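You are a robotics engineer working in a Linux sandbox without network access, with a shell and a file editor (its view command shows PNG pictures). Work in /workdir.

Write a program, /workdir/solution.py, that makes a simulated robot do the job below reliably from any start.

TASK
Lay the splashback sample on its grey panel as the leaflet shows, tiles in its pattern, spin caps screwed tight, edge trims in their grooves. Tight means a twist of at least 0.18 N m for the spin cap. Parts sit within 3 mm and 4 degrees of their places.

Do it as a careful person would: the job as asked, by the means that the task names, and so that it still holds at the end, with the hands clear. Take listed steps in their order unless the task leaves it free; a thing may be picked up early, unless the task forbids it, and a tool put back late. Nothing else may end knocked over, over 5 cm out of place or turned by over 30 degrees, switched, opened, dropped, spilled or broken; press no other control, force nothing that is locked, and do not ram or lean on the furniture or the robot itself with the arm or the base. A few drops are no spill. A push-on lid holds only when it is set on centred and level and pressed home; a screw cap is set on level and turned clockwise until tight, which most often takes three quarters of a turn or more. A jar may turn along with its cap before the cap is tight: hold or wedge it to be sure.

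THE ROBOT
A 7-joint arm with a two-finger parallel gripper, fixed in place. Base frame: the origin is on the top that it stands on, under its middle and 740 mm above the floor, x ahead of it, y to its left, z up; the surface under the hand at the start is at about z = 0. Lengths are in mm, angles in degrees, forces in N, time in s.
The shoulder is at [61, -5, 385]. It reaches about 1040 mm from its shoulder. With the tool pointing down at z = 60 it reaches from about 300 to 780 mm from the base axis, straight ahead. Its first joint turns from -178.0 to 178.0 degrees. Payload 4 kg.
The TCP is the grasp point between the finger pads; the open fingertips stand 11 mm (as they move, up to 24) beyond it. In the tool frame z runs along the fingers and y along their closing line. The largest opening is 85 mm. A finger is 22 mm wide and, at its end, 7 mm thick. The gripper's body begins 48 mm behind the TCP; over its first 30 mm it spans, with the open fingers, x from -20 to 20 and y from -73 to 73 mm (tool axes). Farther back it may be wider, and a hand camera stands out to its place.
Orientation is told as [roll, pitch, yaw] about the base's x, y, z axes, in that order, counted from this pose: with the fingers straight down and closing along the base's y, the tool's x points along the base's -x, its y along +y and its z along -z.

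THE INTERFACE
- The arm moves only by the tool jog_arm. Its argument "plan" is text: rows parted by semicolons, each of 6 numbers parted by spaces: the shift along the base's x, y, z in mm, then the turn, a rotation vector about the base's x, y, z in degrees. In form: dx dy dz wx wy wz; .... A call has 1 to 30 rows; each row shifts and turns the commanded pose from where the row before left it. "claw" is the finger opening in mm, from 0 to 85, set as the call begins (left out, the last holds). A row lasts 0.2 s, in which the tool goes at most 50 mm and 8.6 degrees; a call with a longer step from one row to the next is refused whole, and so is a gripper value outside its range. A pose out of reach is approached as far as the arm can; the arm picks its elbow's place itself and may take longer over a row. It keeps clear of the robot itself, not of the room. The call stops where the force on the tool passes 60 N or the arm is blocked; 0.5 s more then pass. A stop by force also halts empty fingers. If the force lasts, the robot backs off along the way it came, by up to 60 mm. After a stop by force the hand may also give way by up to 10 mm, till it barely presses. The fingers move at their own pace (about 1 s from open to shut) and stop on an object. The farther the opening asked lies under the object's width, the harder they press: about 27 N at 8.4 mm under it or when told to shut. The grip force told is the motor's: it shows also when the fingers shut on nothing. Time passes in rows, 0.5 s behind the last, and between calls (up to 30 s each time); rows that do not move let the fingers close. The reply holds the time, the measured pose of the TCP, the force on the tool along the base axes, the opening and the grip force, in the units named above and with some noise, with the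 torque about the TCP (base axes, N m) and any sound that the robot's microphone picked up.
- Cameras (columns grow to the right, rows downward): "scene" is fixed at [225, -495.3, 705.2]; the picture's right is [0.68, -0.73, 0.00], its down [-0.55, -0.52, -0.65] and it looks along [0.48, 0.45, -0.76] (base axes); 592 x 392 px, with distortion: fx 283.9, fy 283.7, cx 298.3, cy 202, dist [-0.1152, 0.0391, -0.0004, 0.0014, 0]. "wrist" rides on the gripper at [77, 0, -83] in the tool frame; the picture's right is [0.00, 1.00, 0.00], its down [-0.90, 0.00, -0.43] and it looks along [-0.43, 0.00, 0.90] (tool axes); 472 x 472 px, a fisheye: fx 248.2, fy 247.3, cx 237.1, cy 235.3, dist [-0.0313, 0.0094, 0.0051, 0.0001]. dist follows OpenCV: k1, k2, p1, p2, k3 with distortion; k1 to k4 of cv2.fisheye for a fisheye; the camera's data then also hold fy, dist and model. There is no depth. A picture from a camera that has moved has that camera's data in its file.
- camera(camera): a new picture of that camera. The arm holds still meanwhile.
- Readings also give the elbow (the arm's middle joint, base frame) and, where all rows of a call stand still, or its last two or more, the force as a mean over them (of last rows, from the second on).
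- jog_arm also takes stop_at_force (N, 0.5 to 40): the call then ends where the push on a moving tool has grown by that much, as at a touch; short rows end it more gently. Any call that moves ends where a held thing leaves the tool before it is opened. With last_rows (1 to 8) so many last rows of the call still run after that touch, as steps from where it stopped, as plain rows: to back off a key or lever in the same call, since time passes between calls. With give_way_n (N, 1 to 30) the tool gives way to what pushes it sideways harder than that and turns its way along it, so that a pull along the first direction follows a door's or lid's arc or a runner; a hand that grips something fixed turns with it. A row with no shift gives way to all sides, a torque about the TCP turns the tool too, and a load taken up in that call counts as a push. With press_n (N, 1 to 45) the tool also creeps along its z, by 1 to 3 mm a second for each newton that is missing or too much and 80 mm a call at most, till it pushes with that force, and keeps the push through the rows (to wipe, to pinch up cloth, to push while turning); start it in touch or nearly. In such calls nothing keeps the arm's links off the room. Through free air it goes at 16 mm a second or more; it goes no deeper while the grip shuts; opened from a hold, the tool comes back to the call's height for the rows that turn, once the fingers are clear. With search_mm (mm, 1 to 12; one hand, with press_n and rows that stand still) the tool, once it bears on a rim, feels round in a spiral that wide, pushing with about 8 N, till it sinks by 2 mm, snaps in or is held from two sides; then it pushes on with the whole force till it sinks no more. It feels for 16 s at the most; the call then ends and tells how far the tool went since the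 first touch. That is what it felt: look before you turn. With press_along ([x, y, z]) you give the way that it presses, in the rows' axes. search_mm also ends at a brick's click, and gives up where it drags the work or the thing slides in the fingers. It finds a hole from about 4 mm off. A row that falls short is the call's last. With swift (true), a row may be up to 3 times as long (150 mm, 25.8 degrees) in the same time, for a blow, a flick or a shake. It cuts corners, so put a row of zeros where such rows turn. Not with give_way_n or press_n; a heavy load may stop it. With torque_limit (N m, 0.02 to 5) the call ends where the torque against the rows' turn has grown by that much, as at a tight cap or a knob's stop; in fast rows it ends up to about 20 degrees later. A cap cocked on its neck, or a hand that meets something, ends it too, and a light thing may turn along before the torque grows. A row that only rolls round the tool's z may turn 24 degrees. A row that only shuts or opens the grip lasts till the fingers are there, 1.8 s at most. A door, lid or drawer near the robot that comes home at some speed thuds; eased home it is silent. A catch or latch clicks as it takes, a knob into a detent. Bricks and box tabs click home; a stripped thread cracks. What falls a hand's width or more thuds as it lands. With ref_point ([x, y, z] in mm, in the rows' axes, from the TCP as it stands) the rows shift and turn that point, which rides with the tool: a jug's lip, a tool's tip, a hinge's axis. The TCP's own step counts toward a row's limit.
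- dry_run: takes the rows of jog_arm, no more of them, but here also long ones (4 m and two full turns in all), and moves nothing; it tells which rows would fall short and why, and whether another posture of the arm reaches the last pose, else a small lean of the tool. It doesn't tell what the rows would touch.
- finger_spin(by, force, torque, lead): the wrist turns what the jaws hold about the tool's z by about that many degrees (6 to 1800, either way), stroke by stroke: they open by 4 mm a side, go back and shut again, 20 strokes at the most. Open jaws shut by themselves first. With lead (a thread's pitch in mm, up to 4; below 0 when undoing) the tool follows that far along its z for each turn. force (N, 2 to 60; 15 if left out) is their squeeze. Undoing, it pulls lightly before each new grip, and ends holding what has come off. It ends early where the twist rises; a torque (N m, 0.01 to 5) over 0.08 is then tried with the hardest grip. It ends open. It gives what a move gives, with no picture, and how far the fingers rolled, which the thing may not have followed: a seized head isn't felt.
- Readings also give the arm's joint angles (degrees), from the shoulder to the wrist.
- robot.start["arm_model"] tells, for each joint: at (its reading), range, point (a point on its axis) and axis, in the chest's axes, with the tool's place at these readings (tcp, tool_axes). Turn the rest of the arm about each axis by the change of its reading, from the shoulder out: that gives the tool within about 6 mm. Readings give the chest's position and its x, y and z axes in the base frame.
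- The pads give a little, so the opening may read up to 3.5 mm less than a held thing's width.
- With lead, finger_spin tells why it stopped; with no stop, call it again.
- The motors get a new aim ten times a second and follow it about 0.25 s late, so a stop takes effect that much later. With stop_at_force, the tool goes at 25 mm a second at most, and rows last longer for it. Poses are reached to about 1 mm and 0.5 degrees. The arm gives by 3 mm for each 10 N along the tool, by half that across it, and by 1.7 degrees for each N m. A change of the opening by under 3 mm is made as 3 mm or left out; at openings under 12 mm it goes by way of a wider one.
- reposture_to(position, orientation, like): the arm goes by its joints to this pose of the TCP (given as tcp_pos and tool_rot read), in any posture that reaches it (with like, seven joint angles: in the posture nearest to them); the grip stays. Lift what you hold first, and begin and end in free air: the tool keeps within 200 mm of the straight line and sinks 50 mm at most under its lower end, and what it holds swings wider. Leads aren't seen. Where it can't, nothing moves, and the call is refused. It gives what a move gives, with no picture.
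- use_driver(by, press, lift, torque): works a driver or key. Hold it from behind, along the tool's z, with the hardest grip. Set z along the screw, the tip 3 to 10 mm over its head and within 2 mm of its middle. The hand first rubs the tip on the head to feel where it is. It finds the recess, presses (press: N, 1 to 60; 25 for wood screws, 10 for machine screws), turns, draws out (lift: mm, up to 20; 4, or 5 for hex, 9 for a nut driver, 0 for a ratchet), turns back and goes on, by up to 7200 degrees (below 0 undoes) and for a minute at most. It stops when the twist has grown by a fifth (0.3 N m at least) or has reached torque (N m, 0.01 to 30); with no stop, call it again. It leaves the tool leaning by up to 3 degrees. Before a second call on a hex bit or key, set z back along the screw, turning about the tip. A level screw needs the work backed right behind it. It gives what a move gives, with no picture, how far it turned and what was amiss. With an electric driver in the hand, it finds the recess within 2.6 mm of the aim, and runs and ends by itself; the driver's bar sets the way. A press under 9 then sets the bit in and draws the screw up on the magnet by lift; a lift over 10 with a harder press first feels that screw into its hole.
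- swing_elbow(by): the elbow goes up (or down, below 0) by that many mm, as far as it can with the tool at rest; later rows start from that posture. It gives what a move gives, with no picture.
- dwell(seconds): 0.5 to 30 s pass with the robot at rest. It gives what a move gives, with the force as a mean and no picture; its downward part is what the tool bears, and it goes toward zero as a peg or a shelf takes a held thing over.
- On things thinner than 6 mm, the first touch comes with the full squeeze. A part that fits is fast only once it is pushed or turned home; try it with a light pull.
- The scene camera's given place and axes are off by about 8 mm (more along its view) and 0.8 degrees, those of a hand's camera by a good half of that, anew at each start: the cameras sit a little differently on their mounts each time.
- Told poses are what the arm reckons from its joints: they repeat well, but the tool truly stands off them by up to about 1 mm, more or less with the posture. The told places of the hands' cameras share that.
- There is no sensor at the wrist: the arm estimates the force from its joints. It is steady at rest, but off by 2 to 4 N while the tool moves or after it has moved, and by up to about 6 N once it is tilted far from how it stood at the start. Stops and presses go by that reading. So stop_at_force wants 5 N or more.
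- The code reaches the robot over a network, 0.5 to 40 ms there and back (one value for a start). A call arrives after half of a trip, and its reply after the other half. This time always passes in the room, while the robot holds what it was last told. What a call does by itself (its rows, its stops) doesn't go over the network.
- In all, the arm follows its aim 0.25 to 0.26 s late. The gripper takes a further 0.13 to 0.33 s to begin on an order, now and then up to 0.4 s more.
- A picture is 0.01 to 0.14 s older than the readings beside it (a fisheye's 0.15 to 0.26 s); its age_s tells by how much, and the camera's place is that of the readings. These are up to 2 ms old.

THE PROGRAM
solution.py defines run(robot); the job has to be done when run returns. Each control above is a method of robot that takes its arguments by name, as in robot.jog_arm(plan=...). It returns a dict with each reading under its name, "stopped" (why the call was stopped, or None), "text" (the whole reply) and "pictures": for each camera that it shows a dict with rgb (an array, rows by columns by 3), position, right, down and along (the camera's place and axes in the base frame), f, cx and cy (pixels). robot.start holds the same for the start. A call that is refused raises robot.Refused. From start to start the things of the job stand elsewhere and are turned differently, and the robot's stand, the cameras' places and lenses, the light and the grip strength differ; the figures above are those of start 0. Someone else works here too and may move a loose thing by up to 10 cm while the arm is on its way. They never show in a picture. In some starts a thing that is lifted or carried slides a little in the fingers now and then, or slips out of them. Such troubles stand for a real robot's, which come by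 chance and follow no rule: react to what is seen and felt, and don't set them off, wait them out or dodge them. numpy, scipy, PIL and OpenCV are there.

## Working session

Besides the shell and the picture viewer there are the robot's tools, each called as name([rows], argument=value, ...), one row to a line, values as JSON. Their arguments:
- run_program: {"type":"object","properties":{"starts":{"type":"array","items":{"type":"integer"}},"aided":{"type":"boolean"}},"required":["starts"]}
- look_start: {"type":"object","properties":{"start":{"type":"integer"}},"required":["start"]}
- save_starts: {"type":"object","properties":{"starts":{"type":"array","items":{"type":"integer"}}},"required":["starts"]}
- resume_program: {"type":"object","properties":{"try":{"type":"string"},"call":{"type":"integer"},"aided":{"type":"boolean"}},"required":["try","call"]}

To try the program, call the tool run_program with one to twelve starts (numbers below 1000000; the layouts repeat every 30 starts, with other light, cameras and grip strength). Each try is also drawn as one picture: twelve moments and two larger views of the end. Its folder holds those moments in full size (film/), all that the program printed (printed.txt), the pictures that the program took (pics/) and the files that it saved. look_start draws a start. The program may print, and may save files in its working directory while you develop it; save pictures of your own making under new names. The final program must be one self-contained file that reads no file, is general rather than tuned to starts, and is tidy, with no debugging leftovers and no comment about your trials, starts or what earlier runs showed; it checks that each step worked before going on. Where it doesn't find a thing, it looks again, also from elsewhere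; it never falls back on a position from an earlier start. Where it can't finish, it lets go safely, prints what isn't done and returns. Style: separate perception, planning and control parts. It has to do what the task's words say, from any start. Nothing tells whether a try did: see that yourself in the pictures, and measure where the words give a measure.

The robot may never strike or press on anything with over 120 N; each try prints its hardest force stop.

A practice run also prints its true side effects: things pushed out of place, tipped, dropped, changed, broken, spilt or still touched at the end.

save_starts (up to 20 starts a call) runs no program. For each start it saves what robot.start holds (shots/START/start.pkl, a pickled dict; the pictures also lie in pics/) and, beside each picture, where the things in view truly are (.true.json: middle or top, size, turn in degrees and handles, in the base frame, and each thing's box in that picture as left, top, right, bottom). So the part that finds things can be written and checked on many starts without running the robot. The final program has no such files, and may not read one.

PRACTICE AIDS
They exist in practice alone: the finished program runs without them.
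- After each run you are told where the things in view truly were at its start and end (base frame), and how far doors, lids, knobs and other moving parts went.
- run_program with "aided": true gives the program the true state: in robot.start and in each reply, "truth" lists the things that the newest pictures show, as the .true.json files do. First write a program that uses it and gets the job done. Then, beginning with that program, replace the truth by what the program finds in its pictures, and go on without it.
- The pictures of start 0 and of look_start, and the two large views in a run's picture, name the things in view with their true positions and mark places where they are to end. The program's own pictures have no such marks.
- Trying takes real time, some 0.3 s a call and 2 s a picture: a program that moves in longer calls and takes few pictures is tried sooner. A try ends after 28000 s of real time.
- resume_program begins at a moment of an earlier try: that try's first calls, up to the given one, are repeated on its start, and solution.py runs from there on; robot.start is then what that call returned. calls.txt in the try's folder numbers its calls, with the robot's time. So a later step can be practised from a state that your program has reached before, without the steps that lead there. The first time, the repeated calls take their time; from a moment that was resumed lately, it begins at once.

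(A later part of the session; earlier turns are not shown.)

```bash
cd /workdir && sed -n 256,259p src/b_shapes.py; sed -n 1,78p src/f_room.py; cat src/d_fit.py
```

```text
PANEL, LEAFLET, POST, CAP, TILE = panel_shape(), leaflet_shape(), post_shape(), cap_shape(), tile_shape()
SHORT_TRIM, LONG_TRIM = trim_shape("short trim", 156, 136), trim_shape("long trim", 300, 280)
TILE_TRAY, PARTS_TRAY = tray_shape([]), tray_shape([(7, (-10, 110)), (52, (-110, 10)), (97, (-130, 130))])


KIT = {"blue": (TILE, "blue", 3), "green": (TILE, "green", 3), "cream": (TILE, "cream", 3), "cap": (CAP, "red", 4),
       "long trim": (LONG_TRIM, "grey", 1), "short trim": (SHORT_TRIM, "grey", 2), "post": (POST, "grey", 4)}
ROBOT_STAND = [Box.span((-100, 123), (-131, 220), (76, 103)), Box.span((-105, 105), (-105, 105), (0, 76)),
               Box.span((-90, -20), (137, 207), (0, 900)), Box.span((-85, 115), (-85, 85), (0, 330))]
LEAFLET_SHEET = Box.span((-218, 218), (0, 310), (-25, 1)).moved(SHEET)
FURNITURE = [LEAFLET_SHEET, Box.span((-218, 218), (60, 240), (0, 105)), Box.span((-260, 420), (215, 800), (0, 450))]
BEHIND_ROBOT = Box.span((-1500, 1500), (-1500, -680), (0, 1500))
BENCH = Box.span((-565, 620), (-600, 195), (-50, 80))      # these four in the leaflet's frame


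class Part:
    """A part of the kit and where it is. `slot` is the place in the sample that it fills, if it does."""

    def __init__(self, kind, T, score):
        self.kind, self.T, self.score, self.slot = kind, T, score, None
        self.shape, self.paint, _ = KIT[kind]
        self.tried = []         # the grasps that have been tried on it as it lies

    @property
    def middle(self):
        return apply(self.T, self.shape.middle)

    def boxes(self):
        return [box.moved(self.T) for box in self.shape.boxes]


class Room:
    """What is known of the things around the robot."""

    def __init__(self):
        self.panel = self.leaflet = None
        self.trays, self.parts = [], []
        self.phantoms = []              # what looked like a part on the panel, though the fingers found nothing there
        self.unexplored = 275.0         # below this height there may be things that are not known yet

    def move_panel(self, T):
        for part in self.parts:
            if part.slot:
                part.T = T @ inverse(self.panel) @ part.T
        self.panel = T

    def sample(self):
        """The shape of the panel with the tiles that are laid on it."""
        shape, placed = Shape("sample", PANEL.boxes), [part for part in self.parts if part.slot]
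        shape.hiders = [box.moved(part.slot.local) for part in placed for box in part.shape.hiders or part.shape.boxes[:1]]
        shape.step, shape.edges, shape.rounded = 8.0, PANEL.edges, PANEL.rounded
        for x, y in (part.slot.local[:2, 3] for part in placed if part.shape is TILE):
            shape.rectangle((x - 49.55, x + 49.55), (y - 24.55, y + 24.55), TILE_HEIGHT, plain=True)
        return shape

    def furniture(self):
        return [] if self.leaflet is None else [box.moved(self.leaflet) for box in FURNITURE]

    def tall_things(self):
        return self.furniture() + [box for box in self.part_boxes() if box.high[2] > 120]

    def floors(self):
        things = self.trays + ([] if self.panel is None else [(PANEL, self.panel)])
        return [box.moved(T) for shape, T in things for box in shape.boxes]

    def part_boxes(self, but=None):
        """The boxes of all parts but one, or but those of a list."""
        return [box for part in self.parts if part not in (but if isinstance(but, list) else [but]) for box in part.boxes()]

    def loose(self, kind=None):
        return [part for part in self.parts if not part.slot and kind in (None, part.kind)]

    def heights(self, but):
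        """A function that gives, for points, the height of the highest thing at that place."""
        image = np.zeros((1000, 1000), np.float32)
        for box in sorted(ROBOT_STAND + self.furniture() + self.floors() + self.part_boxes(but), key=lambda box: box.high[2]):
            cv2.fillConvexPoly(image, cv2.convexHull(np.round(box.corners()[:, :2] / 2 + 500).astype(np.int32)), float(box.high[2]))
        return lambda points: sample(image, np.round(points[..., :2] / 2 + 500))

    def obstacles(self, but=None):
        unknown = [] if self.leaflet is None else [BEHIND_ROBOT.moved(self.leaflet)]

class Matches:
    """For one picture: where the edges of a shape were found, near where they were expected."""

    def __init__(self, view, shape, relative, reach, hiders=()):
        eye = inverse(relative)[:3, 3]
        edges = shape.visible(eye)
        for box in hiders:
            edges = edges[~box.hides(edges[:, 0], eye)]
        at, ahead, *sides = (view.pixels(apply(relative, edges[:, 0] + 0.2 * d)) for d in (0, edges[:, 1], edges[:, 4], edges[:, 5]))
        normal = unit(ahead - at) @ [[0, 1], [-1, 0]]
        offsets = np.arange(-reach - 1, reach + 1.01, 0.5)
        keep = sample(view.clear, at[:, None] + normal[:, None] * np.array([-1.5, 1.5])[:, None]).min(1, initial=1) > 0.99 \
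            if len(edges) else np.zeros(0, bool)
        self.view, self.points, self.normal, at = view, edges[keep, 0], normal[keep], at[keep]
        self.weight = self.found = self.strength = np.zeros(len(at))
        if not len(at):
            return
        along = self.normal @ [[0, 1], [-1, 0]]
        line = at[:, None] + self.normal[:, None] * offsets[:, None]
        profile = sum(sample(view.light, line + k * along[:, None]) for k in (-1, 0, 1))
        slope = (profile[:, 2:] - profile[:, :-2]) / (GAMMA * profile.mean(1, keepdims=True))
        grey = slope.mean(2)
        contrast = np.sqrt(grey ** 2 + 3 * np.sum((slope - grey[..., None]) ** 2, 2))
        brighter, inward = (np.sign(np.round(np.sum((side[keep] - at) * self.normal, 1), 6))[:, None] for side in sides)
        contrast *= grey * brighter >= 0
        left, mid, right = contrast[:, :-2], contrast[:, 1:-1], contrast[:, 2:]
        nearness = np.exp(-(offsets[2:-2] / reach) ** 2)
        face = sample(view.tone, at + self.normal * inward * (reach + 4))
        inside = sample(view.tone, line[:, 2:-2] + (self.normal * inward)[:, None] * 2.2)
        alike = np.exp(-np.sum((inside - face[:, None]) ** 2, 2) * np.abs(inward) / 0.3 ** 2)
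        merit = np.sqrt(mid) * nearness * alike * ((mid >= left) & (mid >= right) & (mid > 0.018) & (alike > 0.2))
        pick = np.arange(len(at)), merit.argmax(1)
        a, b, c = left[pick], mid[pick], right[pick]
        self.found = np.sum(at * self.normal, 1) + offsets[2:-2][pick[1]] + 0.25 * (a - c) / (a - 2 * b + c - 1e-9)
        self.strength = b * (merit[pick] > 0)
        self.weight = np.minimum(self.strength / 0.08, 1)

    def errors(self, relative):
        """How far, in pixels, each edge point lies off its match for this pose in the camera's frame."""
        return np.sum(self.view.pixels(apply(relative, self.points)) * self.normal, 1) - self.found


def adjust(shape, views, relatives, stiffness, reaches, hiders=()):
    """Find the numbers x for which the shape, at the camera-frame poses relatives(x), lies on its edges.

    `stiffness` holds each number near 0. Returns x, and the share of the edges that was found.
    """
    x, steps = np.zeros(len(stiffness)), np.eye(len(stiffness)) * 0.05
    for reach in reaches:
        matches = [Matches(view, shape, T, reach, hiders) for view, T in zip(views, relatives(x))]
        weight = np.concatenate([m.weight for m in matches] + [[]])
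        if np.count_nonzero(weight) < 8:
            return x, 0.0

        def errors(x):
            return np.concatenate([m.errors(T) for m, T in zip(matches, relatives(x))])

        error = errors(x)
        J = np.stack([errors(x + step) - error for step in steps], 1) / 0.05
        for _ in range(4):
            w = weight / (1 + (error / (0.15 + 0.15 * reach)) ** 2)
            step = -np.linalg.solve(J.T @ (J * w[:, None]) + np.diag(np.add(stiffness, 0.05)), J.T @ (w * error) + stiffness * x)
            x, error = x + step, error + J @ step
    return x, float(np.sum(weight * np.exp(-(error / 0.8) ** 2)) / (len(weight) + 15))


def nudged(T, x):
    """The pose shifted by x[:3] and turned about its own origin by x[3:], in base axes."""
    return pose(T[:3, 3] + x[:3], turn(x[3:6]) @ T[:3, :3])


ANY_WAY, SLIDING, RISING = np.eye(6), np.eye(6)[[0, 1, 5]], np.eye(6)[[0, 1, 2, 5]]
SURE = 0.30        # the score from which a fit counts as the thing


def fit(shape, T, views, free=ANY_WAY, reaches=(5, 3, 2, 1.5), stiffness=0.02, hiders=()):
    """The pose near T that matches the pictures best, moved only along the rows of `free`, and its score."""
    cameras = [inverse(view.pose) for view in views]
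    local = [box.moved(inverse(T)) for box in hiders]

    def relatives(x):
        moved = nudged(T, x @ free)
        return [camera @ moved for camera in cameras]

    x, score = adjust(shape, views, relatives, stiffness * np.ones(len(free)), reaches, local)
    return nudged(T, x @ free), score
```

```bash
cd /workdir && cat src/l_route.py src/m_grasp.py
```

```text
@functools.lru_cache(None)
def hand_points(gap, step):
    boxes = hand_boxes(gap)
    return np.concatenate([box.surface(step if box.high[2] > -15 else 2.5 * step) for box in boxes])


ARM_RADIUS = 65.0
JOINT_COST = np.array([1, 1, 1.5, 1, 1.5, 1.5, 0.7]) / 200


class Router:
    """Finds postures for tool poses, and ways between them that keep clear of the room."""

    def __init__(self, kinematics, room):
        self.kinematics, self.room = kinematics, room

    def options(self, tools, near):
        """For each tool pose its cheapest posture, coming from the joint angles `near`, and the cost."""
        q, strain = self.kinematics.postures(tools)
        cost = strain + np.abs(q - near) @ JOINT_COST
        pick = np.arange(len(q)), cost.argmin(1)
        return q[pick], cost[pick]

    def clearances(self, q, body):
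        """For each row of joint angles, the clearance of the arm and of the points `body` on its tool."""
        obstacles, tall = self.room.obstacles(), self.room.tall_things()
        for tool, link in zip(self.kinematics.forward(q)[0], self.kinematics.links(q)):
            yield min(clearance(apply(tool, body), obstacles), clearance(link, tall, 100) - ARM_RADIUS)

    def _clear(self, way, body):
        """Whether the way keeps its distance from all things; near its ends it may be as close as the ends are."""
        q = np.concatenate([np.linspace(a, b, int(np.abs(b - a).max() / 3) + 2) for a, b in zip(way, way[1:])])
        first, last = self.clearances(q[[0, -1]], body)
        steps = np.arange(len(q))
        gain = 2 * np.maximum(steps - 1.5, 0)
        needed = np.minimum(22, np.minimum(first - 2 + gain, last - 2 + gain[::-1]))
        order = np.argsort(steps % 4, kind="stable")
        return all(gap >= least for gap, least in zip(self.clearances(q[order], body), needed[order]))

    def _via(self, q, height, radius=None):
        """A posture near q with the tool at least so high, and upright at that distance from the base if one is given; as a list."""
        T = self.kinematics.forward(q[None])[0][0]
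        if not radius and T[2, 3] >= height:
            return []
        T = shifted(T, Z * max(0, height - T[2, 3]))
        if radius:
            T = pointing_down(unit(T[:3, 3] * (1, 1, 0)) * radius + Z * T[2, 3], np.degrees(np.arctan2(-T[0, 1], T[1, 1])))
        found, cost = self.options(T, q)
        return [found[0]] if np.isfinite(cost[0]) else []

    def _exit(self, q, body):
        """The postures that lead from q to where the hand is free to rise: out from under the robot's foot plate, if need be."""
        T = self.kinematics.forward(q[None])[0][0]
        steps = [turn(Z, a) @ unit(T[:3, 3] * (1, 1, 0)) * d for d in (35, 70, 110) for a in (0, 40, -40, 80, -80)]
        found, cost = self.options(np.array([shifted(T, step + Z * 4) for step in steps]), q)
        ways = [[q]] + [[q, out] for out in found[np.isfinite(cost)]]
        return next((way for way in ways if self._clear(way + (self._via(way[-1], 200) or way[-1:]), body)), [q])

    def _ways(self, a, b, body):
        yield [a, b]
        leave, arrive = self._exit(a, body), self._exit(b, body)[::-1]
        a, b = leave[-1], arrive[0]
        for shares, radii in (((), [None]), ((0.5,), (400, 480)), ((0, 1), [400]), ((0, 0.5, 1), (400, 340, 480))):
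            for height, radius in itertools.product((110, 160, 230, 320, 400), radii):
                middle = [q for share in shares for q in self._via(a + (b - a) * share, height, radius)]
                yield leave + self._via(a, height) + middle + self._via(b, height) + arrive

    def route(self, a, b, body):
        """Postures that lead from a to b in short legs, or None."""
        for way in self._ways(a, b, body):
            if self._clear(way, body):
                legs = [(p, q) for p, q in zip(way, way[1:]) if np.abs(q - p).max() > 0.01]
                return [stop for p, q in legs for stop in np.linspace(p, q, int(np.abs(q - p)[:6].max() / 70) + 2)[1:]]
        return None

    def viewpoints(self, point, height, near, body, yaws=None):
        """Postures that put the camera about `height` over the point, with the tool near one of the yaws; the best first."""
        outward = unit((point - self.kinematics.shoulder) * (1, 1, 0))
        tools, penalty = [], []
        for turned, rise, out, lean in itertools.product(range(-150, 181, 30), (0, 50, 110), (0, 70, -70, 150), (0, 20)):
            yaw = turned + (yaws[0] if yaws else 0)
            R = turn(np.cross(Z, outward), lean) @ turn(Z, yaw) @ TOOL_DOWN
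            tools.append(pose(point + Z * (height + rise) + outward * out - R @ CAMERA, R))
            off = min(abs((yaw - wanted + 180) % 360 - 180) for wanted in yaws or [yaw])
            penalty.append(rise / 35 + abs(out) / 50 + lean / 12 + off / 25)
        q, cost = self.options(np.array(tools), near)
        cost += penalty
        return (q[k] for k in np.argsort(cost) if np.isfinite(cost[k]) and next(self.clearances(q[k, None], body)) >= 22)


Grasp = collections.namedtuple("Grasp", "H width cost exact")       # H is the tool's pose in the part's frame
Stop = collections.namedtuple("Stop", "tool way posture opening")   # `way` leads from the tool's pose to that of the posture
Transfer = collections.namedtuple("Transfer", "part grasp pick place goal target cost")
Drag = collections.namedtuple("Drag", "part stop shift")
SLIGHT, STEEP = (0, -10, 10, -20, 20, -32, 32), (-44, 44, -52, 52, -60, 60)


def grasp_family(frames, width, spots, leans, exact=False):
    """Grasps that close along y of a frame and come from its z side, leaning about the closing line.

    A spot is (shift along x, depth of the pads' lowest corner under the frame, cost). Only the
    exact grasps serve to fit a part into the sample; the others serve to turn it over.
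    """
    for F, flip, lean, (shift, depth, cost) in itertools.product(frames, (0, 180), leans, spots):
        R = turn(Z, flip) @ turn(Y, lean) @ TOOL_DOWN
        reach = (depth - 11 * abs(R[2, 0])) / -R[2, 2]
        yield Grasp(F @ pose(X * shift + R[:, 2] * (reach - fingertip(width)), R), width, cost + abs(shift) / 20, exact)


def blindness(shape, H):
    """A cost for holding a part so that the camera sees it at a grazing angle, or sees neither of its ends."""
    eye, axis = apply(H, CAMERA), H[:3, :3] @ CAMERA_AXIS
    elevation = np.degrees(np.arcsin(unit(eye - shape.middle)[2]))
    end = np.array([np.sign(H[0, 0]) * shape.points[:, 0].max(), 0, shape.points[:, 2].max()])
    return max(0, 45 - elevation) / 8 + 2.0 * (unit(end - eye) @ axis < np.cos(np.radians(49)))


@functools.lru_cache(None)
def grasps_of(shape):
    on_side, over = pose(R=turn(Y, 90)), pose(R=turn(X, 180))
    if shape is POST:
        straight, diagonal = ([flat_pose(0, 0, 31, yaw + a) for a in (0, 90)] for yaw in (0, 45))
        lying = [flat_pose(0, 0, 27, yaw) @ on_side for yaw in range(0, 360, 90)]
        families = [grasp_family(diagonal, 12.5, [(0, 12, 0)], SLIGHT + (-45, 45), True),
                    grasp_family(straight, 14, [(0, 12, 0.8)], SLIGHT + (-45, 45), True),
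                    grasp_family(lying, 14, [(0, 7, 0), (-4, 5.5, 1), (4, 7, 1)], STEEP + (-32, 32))]
    elif shape is CAP:
        standing = [flat_pose(0, 0, 15, yaw) for yaw in range(0, 180, 15)]
        around = [pose(shape.middle, turn(Z, yaw) @ turn(Y, a)) for yaw in range(0, 180, 30) for a in range(0, 360, 15) if yaw == 0 or a % 90 == 45]
        families = [grasp_family(standing, 27.3, [(0, 8, 0), (0, 4, 0.5)], SLIGHT, True),
                    grasp_family(around, 27.3, [(0, 4, 0), (0, 1, 1)], [0])]
    elif shape is TILE:
        spots = [(shift, depth, cost) for shift in (0, -14, 14, -28, 28) for depth, cost in ((7.5, 0), (5.5, 0.3))]
        families = [grasp_family([pose(Z * TILE_HEIGHT)], 50, spots, SLIGHT, True),
                    grasp_family([pose(Z * TILE_HEIGHT), over], 50, [(shift, 8, 0.5) for shift in (0, -20, 20, -36, 36)], STEEP + (-32, 32))]
    else:
        shifts = (0, -15, 15, -30, 30, -45, 45)
        sides = [pose((0, 0, TRIM_HEIGHT / 2), turn(X, a)) for a in (90, -90)]
        families = [grasp_family([pose(Z * TRIM_HEIGHT)], 12, [(shift, 8, 0) for shift in shifts], SLIGHT, True),
                    grasp_family([pose(Z * TRIM_HEIGHT), pose(Z * TONGUE) @ over], 12, [(shift, 13, 0.5) for shift in shifts], (-20, 20, -32, 32, -44, 44)),
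                    grasp_family(sides, TRIM_HEIGHT, [(shift, 4.5, 0) for shift in shifts], (-20, 20, -32, 32, -44, 44))]
    grasps = []
    for grasp in itertools.chain(*families):
        points = apply(inverse(grasp.H), shape.points)
        if all(box.distance(points).min() > 5 for box in hand_boxes(grasp.width)[-5:]):
            grasps.append(grasp._replace(cost=grasp.cost + grasp.exact * blindness(shape, grasp.H)))
    return grasps


def lookalikes(shape, T):
    """The poses in which a part looks just as it does at T."""
    step = 90 if shape is POST else 15 if shape is CAP else 180
    return [T @ flat_pose(0, 0, 0, yaw) for yaw in range(0, 360, step)]


def lean_of(tools):
    return np.degrees(np.arccos(np.clip(-tools[..., 2, 2], -1, 1)))


class Goal:
    """Where a part may be set down: poses with their costs, and the height from which it comes down.

    The fingertips stay above `floor`, so the part may have to be let go a little above its target.
    A goal with no slot is just a place to put the part down, to be taken again with another grasp.
    """

    def __init__(self, targets, rise, floor=0.0, slot=None):
        self.targets, self.costs = np.reshape([T for T, _ in targets], (-1, 4, 4)), np.array([cost for _, cost in targets])
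        self.rise, self.floor, self.slot = rise, floor, slot

    def tools(self, targets, grasp):
        tools = targets @ grasp.H
        tips = Box.CORNERS * (11, grasp.width / 2 + 7.3, 0) + Z * fingertip(grasp.width)
        tools[..., 2, 3] = np.maximum(tools[..., 2, 3], self.floor - np.min(tools[..., 2, :3] @ tips.T, -1))
        return tools


class Slot:
    """A place in the sample, for a part of some kind; `local` is its pose on the panel.

    `entry` is the height above it at which the part first meets the sample. `cell` is a tile's column and row.
    """

    def __init__(self, name, kind, local, entry, cell=(0, 0)):
        self.name, self.kind, self.local, self.entry, self.cell = name, kind, local, entry, cell
        self.shape = KIT[kind][0]
        # A trim hides its groove, so it is sighted from beside it. A cap is in when it rests on its thread.
        self.aside = pose(unit(local[:3, 3] * (1, 1, 0)).round() * 14 * ("trim" in kind))
        self.slack = 22.0 if kind == "cap" else 1.2 if "trim" in kind else 2.7
        along = [(0, 0, 0), (0.9, 0, 0), (-0.9, 0, 0), (0, 0, 0.3), (0, 0, -0.3)]
        around = [(0.3 * cell[0], 0.3 * cell[1], 0), (0, 0, 0), (0.8, 0, 0), (-0.8, 0, 0), (0, 0.8, 0), (0, -0.8, 0)]
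        self.tries = along if "trim" in kind else around         # offsets x, y, yaw in the place's axes

    def goal(self, panel):
        """Where the arm cannot stand upright, a near tile is let go with its outer edge raised."""
        hinge, row = pose(Y * 25), self.cell[1]
        targets = [(T, tip / 3) for tip in ((0, 4, 8, 12, 16) if row < 0 else (0,))
                   for T in lookalikes(self.shape, panel @ self.local @ hinge @ pose(R=turn(X, -tip)) @ inverse(hinge))]
        return Goal(targets, self.entry + 25, panel[2, 3] + 0.5 + TILE_HEIGHT * abs(row), self)

    def offset(self, T, panel):
        """How far a part at the pose T is off this place: shift and rotation vector in the place's axes."""
        local = inverse(panel @ self.local) @ T
        return min((difference(np.eye(4), like) for like in lookalikes(self.shape, local)), key=lambda d: np.linalg.norm(d[3:]))

    def holds(self, T, panel, lenience=1.0):
        """Whether a part at the pose T sits well in this place."""
        d = self.offset(T, panel)
        return np.linalg.norm(d[:3]) < 2.6 * lenience and np.linalg.norm(d[3:5 if self.shape is CAP else 6]) < 3.5 * lenience

    def within_reach(self, T, panel):
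        """Whether a part at the pose T gets into this place without being lifted: a cap by turning, a tile by pushing."""
        d = self.offset(T, panel)
        aside, tilt = np.hypot(*apply(inverse(panel @ self.local) @ T, self.shape.middle)[:2]), np.hypot(*d[3:5])
        if self.shape is CAP:
            return aside < 7 and d[2] < self.slack + 3 and tilt < 25
        if self.shape is TILE:
            return (aside < 14 and abs(d[2]) < 1.5 and tilt < 2 and abs(d[5]) < 12) or (aside < 4 and d[2] < 15 and tilt < 18 and abs(d[5]) < 4)
        return self.holds(T, panel)

    def correction(self, T, panel):
        """The push that a tile at the pose T still needs, as (point, direction, run-up); None if it sits well.

        One that is stuck between its posts is pressed down, and one that stands out on an open side is pushed toward them.
        """
        place, half = panel @ self.local, TILE.boxes[0].half
        local = nudged(np.eye(4), self.offset(T, panel))
        spots = lattice((-30, 0, 30), (-8, 0, 8), [TILE_HEIGHT])
        rise = apply(local, spots)[:, 2] - TILE_HEIGHT
        if rise.max() > 1.5:
            return apply(place, spots[np.argmax(rise - np.abs(spots[:, :2]).sum(1) / 60)] - Z * 2), -Z, rise.max() + 9
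        for axis in np.flatnonzero(self.cell):
            out, side = np.eye(3)[axis] * self.cell[axis], np.eye(3)[1 - axis]
            corners = apply(local, [out * half + s * side * half for s in (-1, 1)]) @ out - half[axis]
            if corners.max() > (1.8 if axis == 1 and self.cell[1] < 0 else 0.9):
                along = np.clip(corners[1] - corners[0], -1, 1) * 0.45 * half[1 - axis]
                return apply(place, out * (half[axis] - 0.3) + side * along + Z * 2.5), -place[:3, :3] @ out, corners.max() + 5
        return None


def slots_for(pattern):
    """All places, in the leaflet's order."""
    columns, rows = {0: "centre", -1: "left", 1: "right"}, {0: "middle", 1: "far", -1: "near"}
    corners = {f"{rows[np.sign(y)]} {columns[np.sign(x)]}": (x, y) for x, y in POCKETS}
    standing = POST_HEIGHT - POCKET_DEPTH
    return [Slot(f"{name} post", "post", pose((*at, -POCKET_DEPTH)), POCKET_DEPTH) for name, at in corners.items()] \
        + [Slot(f"{rows[j]} {columns[i]} tile", pattern[i, j], pose((*PITCH * (i, j), 0)), standing, (i, j)) for j in rows for i in columns] \
        + [Slot(f"{name} cap", "cap", pose((*at, TILE_HEIGHT)), standing - TILE_HEIGHT) for name, at in corners.items()] \
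        + [Slot("long trim", "long trim", pose((*LONG_GROOVE, -TONGUE)), TILE_HEIGHT)] \
        + [Slot(f"{columns[np.sign(x)]} trim", "short trim", flat_pose(x, y, -TONGUE, 90), TILE_HEIGHT) for x, y in SHORT_GROOVES]
```

```bash
cd /workdir && cat src/n_plan.py src/p_arm.py
```

```text
PICK_RISE, EASY, REGRASP = 50.0, 9.0, 4.0       # the last two are costs: of a plain transfer, and of putting a part down on the way
ON_END = (turn(Y, 90), turn(Y, -90))


class Planner:
    """Chooses how to take a part so that it can also be set down where it has to go."""

    def __init__(self, router):
        self.router, self.kinematics, self.room = router, router.kinematics, router.room

    def plausible(self, tools):
        """A quick test of tool poses: the wrist is within reach and well above the table, and the jaws are not on edge."""
        wrist = tools[:, :3, 3] - self.kinematics.hand * tools[:, :3, 2]
        reach = np.linalg.norm(wrist - self.kinematics.shoulder, axis=1)
        return (wrist[:, 2] > 150) & (tools[:, 2, 2] < -0.1) & (np.abs(tools[:, 2, 1]) < 0.55) \
            & (reach > 225) & (reach < self.kinematics.upper + self.kinematics.fore)

    def reach(self, tools, ways, near):
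        """For each tool pose the cost of getting there from the end of its way, and the posture at that end."""
        cost, postures, usable = np.full(len(tools), np.inf), np.zeros((len(tools), 7)), self.plausible(tools)
        if usable.any():
            ends = tools.copy()
            ends[:, :3, 3] += ways
            (low, low_strain), (high, high_strain) = (self.kinematics.postures(T[usable]) for T in (tools, ends))
            travel = np.abs(high - np.broadcast_to(near, postures.shape)[usable, None]) @ JOINT_COST
            total = np.maximum(low_strain, high_strain) + travel + (np.abs(high - low).max(2) / 25) ** 3
            pick = np.arange(len(total)), total.argmin(1)
            links = self.kinematics.links(np.r_[low[pick], high[pick]])
            room = np.min([box.distance(links).min(1) for box in self.room.furniture()], 0).reshape(2, -1).min(0)
            cost[usable], postures[usable] = np.where(room > ARM_RADIUS + 20, total[pick], np.inf), high[pick]
        return cost, postures

    @staticmethod
    def ways(tools, rise, tall):
        """The hand comes down in the plane of its pads; to a part that stands on end it comes along its fingers."""
        ways = Z - tools[:, :3, 1] * tools[:, 2, 1, None]
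        return np.where(np.reshape(tall, (-1, 1)), -tools[:, :3, 2] * 70, ways * rise / np.maximum(ways[:, 2:], 0.5))

    def stop(self, part, width, tool, way, posture, extras, least):
        """The stop with the widest opening, by one of the extras, that leaves the hand room, and its cost; None if there is no room."""
        obstacles = self.room.obstacles(part)
        for extra in extras:
            opening = min(85, round(width + extra))
            points = apply(tool, np.r_[hand_points(opening, 5.0), hand_points(round(width), 8.0)])
            tips = points[:, 2] < tool[2, 3] + 5
            room = min(clearance(points[tips] if tips.any() else points, obstacles, 5),
                       *(clearance(points[~tips] + way * share, obstacles, 9) - 4 for share in (0, 0.5, 1)))
            if room >= least:
                return Stop(tool, way, posture, opening), (5 - room) / 5 + (extras[0] - extra) / 12
        return None, np.inf

    def picks(self, part, T, near, grasps=None):
        """The ways to take the part from the pose T, as (cost, grasp, stop)."""
        rising = np.concatenate([apply(shifted(T, Z * rise), part.shape.points) for rise in (8, 30, PICK_RISE)])
        above = ROBOT_STAND + [box for other in self.room.loose() if other is not part for box in other.boxes()]
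        if clearance(rising, above) < -2:
            return []
        grasps = grasps or grasps_of(part.shape)
        tools = T @ np.array([grasp.H for grasp in grasps])
        ways = self.ways(tools, PICK_RISE, part.shape.stands_tall(T))
        costs, postures = self.reach(tools, ways, near)
        found = []
        for n in np.flatnonzero(np.isfinite(costs)):
            stop, tightness = self.stop(part, grasps[n].width, tools[n], ways[n], postures[n], (22, 12, 7), 1.0)
            tried = sum(np.all(np.less(apart(grasps[n].H, other.H), (10, 15))) for other in part.tried)
            found += [(costs[n] + lean_of(tools[n]) / 20 + tightness + grasps[n].cost + 1.5 * tried, grasps[n], stop)] if stop else []
        return found

    def transfers(self, part, picks, goal, count=1):
        """The cheapest few transfers to different targets of the goal that begin with one of the picks."""
        picks = [pick for pick in picks if pick[1].exact or not goal.slot]
        if not picks or not len(goal.targets):
            return []
        tools = np.concatenate([goal.tools(goal.targets, grasp) for _, grasp, _ in picks])
        which, where = np.divmod(np.arange(len(tools)), len(goal.targets))
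        drop = tools[:, 2, 3] - np.concatenate([goal.targets @ grasp.H for _, grasp, _ in picks])[:, 2, 3]
        costs = np.array([cost for cost, _, _ in picks])[which] + goal.costs[where] + drop / 3 + lean_of(tools) / (10 if goal.slot else 20)
        likely = [n for n in np.argsort(costs + 1e3 * ~self.plausible(tools))[:1500]]
        tools, which, where = tools[likely], which[likely], where[likely]
        ways = self.ways(tools, goal.rise, np.array([part.shape.stands_tall(T) for T in goal.targets])[where])
        extra, postures = self.reach(tools, ways, np.array([stop.posture for _, _, stop in picks])[which])
        costs, best = costs[likely] + extra, {}
        for n in np.argsort(costs)[:min(200, np.isfinite(costs).sum())]:
            if sum(other.cost <= costs[n] for other in best.values()) >= count:
                break
            if where[n] not in best or costs[n] < best[where[n]].cost:
                _, grasp, pick = picks[which[n]]
                place, tightness = self.stop(part, grasp.width, tools[n], ways[n], postures[n], (10, 6) if goal.slot else (16, 8), 0.2)
                if place and (where[n] not in best or costs[n] + tightness < best[where[n]].cost):
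                    best[where[n]] = Transfer(part, grasp, pick, place, goal, goal.targets[where[n]], costs[n] + tightness)
        return sorted(best.values(), key=lambda transfer: transfer.cost)[:count]

    def parking(self, part, turns):
        """A goal of free level places at a handy distance, with the part turned in one of the given ways."""
        heights, shape, targets = self.room.heights(part), part.shape, []
        spots = apply(self.room.leaflet, lattice(range(-450, 451, 25), range(-375, -24, 25), [0]))
        handy, count = (570, 7) if shape.stands_tall(pose(R=turns[0])) else (480, 4)
        costs = np.abs(np.hypot(*spots[:, :2].T) - handy) / 80 + np.linalg.norm(spots - part.middle, axis=1) / 500
        for R, yaw in itertools.product(turns, range(0, 360, 30)):
            R = turn(Z, yaw + yaw_of(self.room.leaflet)) @ R
            bounds = Box(pose(R=R), np.ptp(shape.points, axis=0) / 2)
            chosen = []
            for margin in (40, 20):
                under = heights(spots[:, None] + bounds.grown(margin * (np.abs(R[2]) < 0.5)).surface(9.0))
                level = (np.ptp(under, axis=1) < 0.5) & (under[:, 0] <= TRAY_TOP)
                for n in np.flatnonzero(level)[np.argsort(costs[level])]:
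                    if len(chosen) < count and all(np.linalg.norm(spots[n] - spots[m]) > 70 for m in chosen):
                        chosen.append(n)
                        targets.append((shape.resting(R, *spots[n, :2], under[n, 0]), costs[n] + (40 - margin) / 20))
        return Goal(targets, PICK_RISE)

    def unloading(self, part, grasp, here):
        """A goal at which a part can be put down as it is held: upright, or else so that it sinks as little as can be."""
        hanging = [turn(Y, lean) @ TOOL_DOWN @ grasp.H[:3, :3].T for lean in range(-70, 71, 10)]
        hanging.sort(key=lambda R: (R @ part.shape.middle)[2] - np.min(part.shape.points @ R[2]) - 20 * R[2, 2])
        goals = (self.parking(part, [R]) for R in [np.eye(3)] + hanging)
        return next((goal for goal in goals if self.transfers(part, [(0, grasp, here)], goal)), None)

    def retaking(self, part, targets, near):
        """For each pose of a trim that stands on end, a rough cost of taking it by its middle for the groove."""
        holds = np.array([grasp.H for grasp in grasp_family([pose(Z * TRIM_HEIGHT)], 12, [(0, 8, 0)], (-20, 20))])
        tools = (targets[:, None] @ holds).reshape(-1, 4, 4)
        return self.reach(tools, self.ways(tools, 0, True), near)[0].reshape(-1, len(holds)).min(1, initial=50)

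    def direct(self, part, T, goal, near):
        exact = [grasp for grasp in grasps_of(part.shape) if grasp.exact]
        return next(iter(self.transfers(part, self.picks(part, T, near, exact), goal)), None)

    def next_transfer(self, part, goal, near):
        """The transfer that brings the part to the goal or, if that is awkward, to where it can be taken better; None if there is none."""
        best = self.direct(part, part.T, goal, near)
        if best and best.cost < EASY:
            return best
        picks, is_trim = self.picks(part, part.T, near), part.shape in (SHORT_TRIM, LONG_TRIM)
        for turns in ([np.eye(3)], ON_END) if is_trim else ([np.eye(3)],):
            places = self.parking(part, turns)
            if turns is ON_END:
                places.costs += self.retaking(part, places.targets, near)
            for step in self.transfers(part, picks, places, 6 if turns is ON_END else 2):
                then = self.direct(part, step.target, goal, step.place.posture)
                cost = REGRASP * (1 + 2 * is_trim) + 0.3 * step.cost + then.cost if then else np.inf
                if cost < (best.cost if best else np.inf):
                    best = step._replace(cost=cost)
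        if not best and part.T[2, 2] < -0.5:        # upside down: a quarter turn comes first
            best = next(iter(self.transfers(part, picks, self.parking(part, ON_END))), None)
        return best

    def aside(self, part, near):
        """A transfer that just brings the part into the open; None if there is none."""
        return next(iter(self.transfers(part, self.picks(part, part.T, near), self.parking(part, [resting_turn(part.T)]))), None)

    def drag(self, part, near):
        """A short slide under the shut fingertips, after which a flat part can be taken; None if there is none."""
        points, obstacles = apply(part.T, part.shape.points), self.room.obstacles(part)
        top = np.r_[part.middle[:2], points[np.hypot(*(points - part.middle)[:, :2].T) < 12, 2].max()]
        room = min(clearance(points + Z * 2.5, obstacles), 1) - 0.7
        for distance, heading in itertools.product((25, 50, 75, 105), (90, 270, 60, 120, 240, 300, 30, 150, 210, 330, 0, 180)):
            shift = unit(part.T[:3, 0] * (1, 1, 0)) @ turn(Z, heading) * distance
            if all(clearance(points + Z * 2.5 + shift * share, obstacles) > room for share in np.linspace(0.1, 1, 10)) \
                    and len(self.picks(part, shifted(part.T, shift), near)) > 8:
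                stop = self.push(part, top, -Z, 10, near, shift)
                if stop:
                    return Drag(part, stop, shift)
        return None

    def freeing(self, parts, near):
        """A step that makes room round one of the parts: a neighbour is carried off, or else something flat is slid; None if there is none."""
        points = np.concatenate([apply(part.T, part.shape.points) for part in parts])
        gaps = {other: clearance(points + Z * 100, [box.moved(pose(Z * 100)) for box in other.boxes()]) for other in self.room.loose()}
        close = sorted((other for other in gaps if other not in parts and gaps[other] < 16), key=gaps.get)
        flat = [part for part in parts + close if part.shape not in (POST, CAP) and np.ptp(part.shape.points @ part.T[2, :3]) < 30]
        steps = itertools.chain((self.aside(part, near) for part in parts + close), (self.drag(part, near) for part in flat))
        return next(filter(None, steps), None)

    def next_step(self, slot, near):
        """The next transfer or drag toward filling the slot; None if there is none. What lies loose on the panel is seen to first."""
        room, goal = self.room, slot.goal(self.room.panel)
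        for part in filter(room.on_panel, room.loose()):
            step = (part.kind == slot.kind and self.next_transfer(part, goal, near)) or self.aside(part, near)
            if step or clearance(apply(room.panel @ slot.local, slot.shape.points), part.boxes()) < 0:
                return step or self.freeing([part], near)
        parts = room.loose(slot.kind)
        easiest = min(filter(None, (self.direct(part, part.T, goal, near) for part in parts)), key=lambda plan: plan.cost, default=None)
        steps = (self.next_transfer(part, goal, near) for part in ([easiest.part] if easiest else parts))
        return next(filter(None, steps), None) or (self.freeing(parts, near) if parts else None)

    def strokes(self, cap, near):
        """How to turn a cap that will sit at the pose `cap`: the stop at which each stroke begins, and the stroke's angle."""
        options = list(itertools.product(grasp_family([pose(Z * CAP_HEIGHT)], 27.3, [(0, 13, 0)], (0, -8, 8, -16, 16, -24, 24, -32, 32, -40, 40)),
                                         range(0, 180, 15), (120, 90, 60)))
        tools = np.array([[cap @ flat_pose(0, 0, 0, yaw - sweep * share) @ grasp.H for share in (0, 0, 0.33, 0.67, 1)] for grasp, yaw, sweep in options])
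        tools[:, 0, 2, 3] += PICK_RISE
        q, strain = (a.reshape(tools.shape[:2] + a.shape[1:]) for a in self.kinematics.postures(tools))
        jumps = np.abs(np.diff(q, axis=1)) / (25, 25, 25, 25, 35, 25, 65)
        total = strain.max(1) + np.sum(jumps.max(3) ** 3, 1) + np.abs(q[:, 0] - near) @ JOINT_COST
        costs = total.min(1) + lean_of(tools[:, 1]) / 5 + np.array([(120 - sweep) / 40 for _, _, sweep in options])
        for n in np.argsort(costs)[:np.isfinite(costs).sum()]:
            posture, on_post = q[n, 0, total[n].argmin()], [part for part in self.room.parts if np.hypot(*(part.T - cap)[:2, 3]) < 6]
            stops = [self.stop(on_post, 27.3, tool, Z * PICK_RISE, posture, (10,), 2.0)[0] for tool in tools[n, 1:]]
            if all(stops):
                return stops[0], options[n][2]
        return None, 0

    def push(self, part, point, direction, run_up, near, onward=np.zeros(3)):
        """The stop from which the shut fingertips, moved by run_up along the direction, just reach the point; None if there is none.

        From there they must also have room to go on by the shift `onward`.
        """
        heading, options = yaw_of(part.T) if direction[2] else np.degrees(np.arctan2(direction[1], direction[0])), []
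        for yaw, ahead, aside in itertools.product((0, 90, 180, 270), (0, -15, -30, 15, 30), (0, -15, 15, -30, 30, -45, 45)):
            R = turn(Z, heading) @ turn(Y, -ahead) @ turn(X, aside) @ turn(Z, yaw) @ TOOL_DOWN
            points = hand_points(0, 2.0) @ R.T
            points = points[points[:, 2] < points[:, 2].min() + TILE_HEIGHT - 2.5]
            front = points[points @ direction > np.max(points @ direction) - 0.3].mean(0)
            options.append(pose(point - direction * run_up - np.r_[front[:2], points[:, 2].min()], R))
        tools = np.array(options)
        costs, postures = self.reach(tools, Z * PICK_RISE, near)
        costs += lean_of(tools) / 8
        for n in np.argsort(costs)[:np.isfinite(costs).sum()]:
            stop, _ = self.stop(None, 0, tools[n], Z * PICK_RISE, postures[n], (0,), 1.0)
            ends = np.array([shifted(tools[n], direction * run_up + onward * share) for share in (0, 0.5, 1)])
            if stop and np.isfinite(self.kinematics.postures(ends)[1].min(1)).all() \
                    and all(self.stop(part, 0, end, stop.way, stop.posture, (0,), 0.0)[0] for end in ends):
                return stop
        return None


# ========================================================================= control

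class Trouble(Exception):
    """A step did not go as planned."""


class Arm:
    """The robot's controls. `aim` is the commanded pose, to which the rows of a jog add.

    `part` is what the hand holds and `grasp` how; every move checks that it is still there.
    """

    def __init__(self, robot, router):
        self.robot, self.router, self.state = robot, router, robot.start
        self.aim, self.optics = self.tool, Optics()
        self.part = self.grasp = None

    @property
    def tool(self):
        return pose(self.state["tcp_pos"], Rotation.from_euler("xyz", self.state["tool_rot"], degrees=True).as_matrix() @ TOOL_DOWN)

    @property
    def joints(self):
        return np.array(self.state["joint angles"], float)

    @property
    def gap(self):
        return float(np.clip(self.state["finger_gap"], 0, 85))

    @property
    def body(self):
        """Points on the hand and on what it holds, in the tool frame."""
        hand = hand_points(round(self.gap), 11.0)
        return np.r_[hand, apply(inverse(self.grasp.H), self.part.shape.points[::3])] if self.part else hand

    def command(self, name, **arguments):
        """Run a control; returns why it was stopped, or None."""
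        self.state = getattr(self.robot, name)(**arguments)
        if self.state["stopped"]:
            self.aim = self.tool
        if self.part and self.gap < self.grasp.width - 4:
            self.part = None
            raise Trouble("the part slipped out of the fingers")
        return self.state["stopped"]

    def follow(self, poses, step=20.0, turn_step=6.0, **options):
        """Move through the poses in straight lines, by at most so much a row; returns why it was stopped, or None."""
        rows = []
        for a, b in zip([self.aim] + poses, poses):
            distance, angle = apart(a, b)
            count = int(max(distance / step, angle / turn_step) + 0.999) or 1
            rows += [(difference(a, b) / count, between(a, b, (k + 1) / count)) for k in range(count)]
        for first in range(0, len(rows), 30):
            batch = rows[first:first + 30]
            self.aim = batch[-1][1]
            stopped = self.command("jog_arm", plan=";".join(" ".join("%.3f" % v for v in row) for row, _ in batch), **options)
            if stopped:
                return stopped
        return None

    def move(self, *poses, step=15.0):
        if self.follow(list(poses), step):
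            raise Trouble("the hand was stopped")

    def home_in(self, T):
        """Come down to the pose T, always by the same way, so that the joints' lag can be made up for."""
        aim = T
        for _ in range(4):
            self.move(nudged(aim, np.array([2, 2, 7, 0, 0, 1.0])), shifted(aim, Z * 5), aim, step=4.0)
            error = difference(self.tool, T)
            if np.linalg.norm(error[:2]) < 0.25 and abs(error[5]) < 0.15:
                return
            aim = nudged(aim, error)

    def feel(self, way, force=7.0, step=3.0):
        """Move along the way; returns whether the tool met something. A stop counts if a second push gets no farther."""
        end, stopped_at = shifted(self.aim, way), None
        while self.follow([end], step, stop_at_force=force):
            if stopped_at is not None and apart(stopped_at, self.tool)[0] < 2:
                return True
            stopped_at = self.tool
        return False

    def wiggle_in(self, width):
        """Press down and feel round in a spiral till the held part sinks; then take the pressure off."""
        self.command("jog_arm", plan="0 0 0 0 0 0;0 0 0 0 0 0", press_n=12.0, search_mm=width, press_along=[0, 0, -1])
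        self.aim = self.tool

    def wipe(self, shift):
        """Move by the level shift while pressing down."""
        self.follow([self.aim, self.aim, self.aim, self.aim, shifted(self.aim, shift)], 3.0, press_n=10.0, press_along=[0, 0, -1])
        self.aim = self.tool

    def grip(self, gap):
        self.follow([self.aim], claw=float(np.clip(gap, 0, 85)))

    def let_go(self, gap):
        self.part = None
        self.grip(gap)

    def travel(self, postures):
        """Go by the joints to the first of the postures to which there is a clear way."""
        for goal in itertools.islice(postures, 5):
            route = self.router.route(self.joints, goal, self.body)
            try:
                for q in route or []:
                    self.aim = self.router.kinematics.forward(q[None])[0][0]
                    angles = Rotation.from_matrix(self.aim[:3, :3] @ TOOL_DOWN).as_euler("xyz", degrees=True)
                    if self.command("reposture_to", position=self.aim[:3, 3].tolist(), orientation=angles.tolist(), like=q.tolist()):
                        raise Trouble("the arm was stopped on its way")
            except self.robot.Refused:
                self.aim = self.tool
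                continue
            if route is not None:
                return
        raise Trouble("there is no clear way")

    def look(self):
        self.command("dwell", seconds=0.5)
        return View(self.robot.camera(camera="wrist")["pictures"]["wrist"], self.tool, round(self.gap), self.optics)

    def look_at(self, point, height, yaws=None):
        self.travel(self.router.viewpoints(np.array(point, float), height, self.joints, self.body, yaws))
        return self.look()
```

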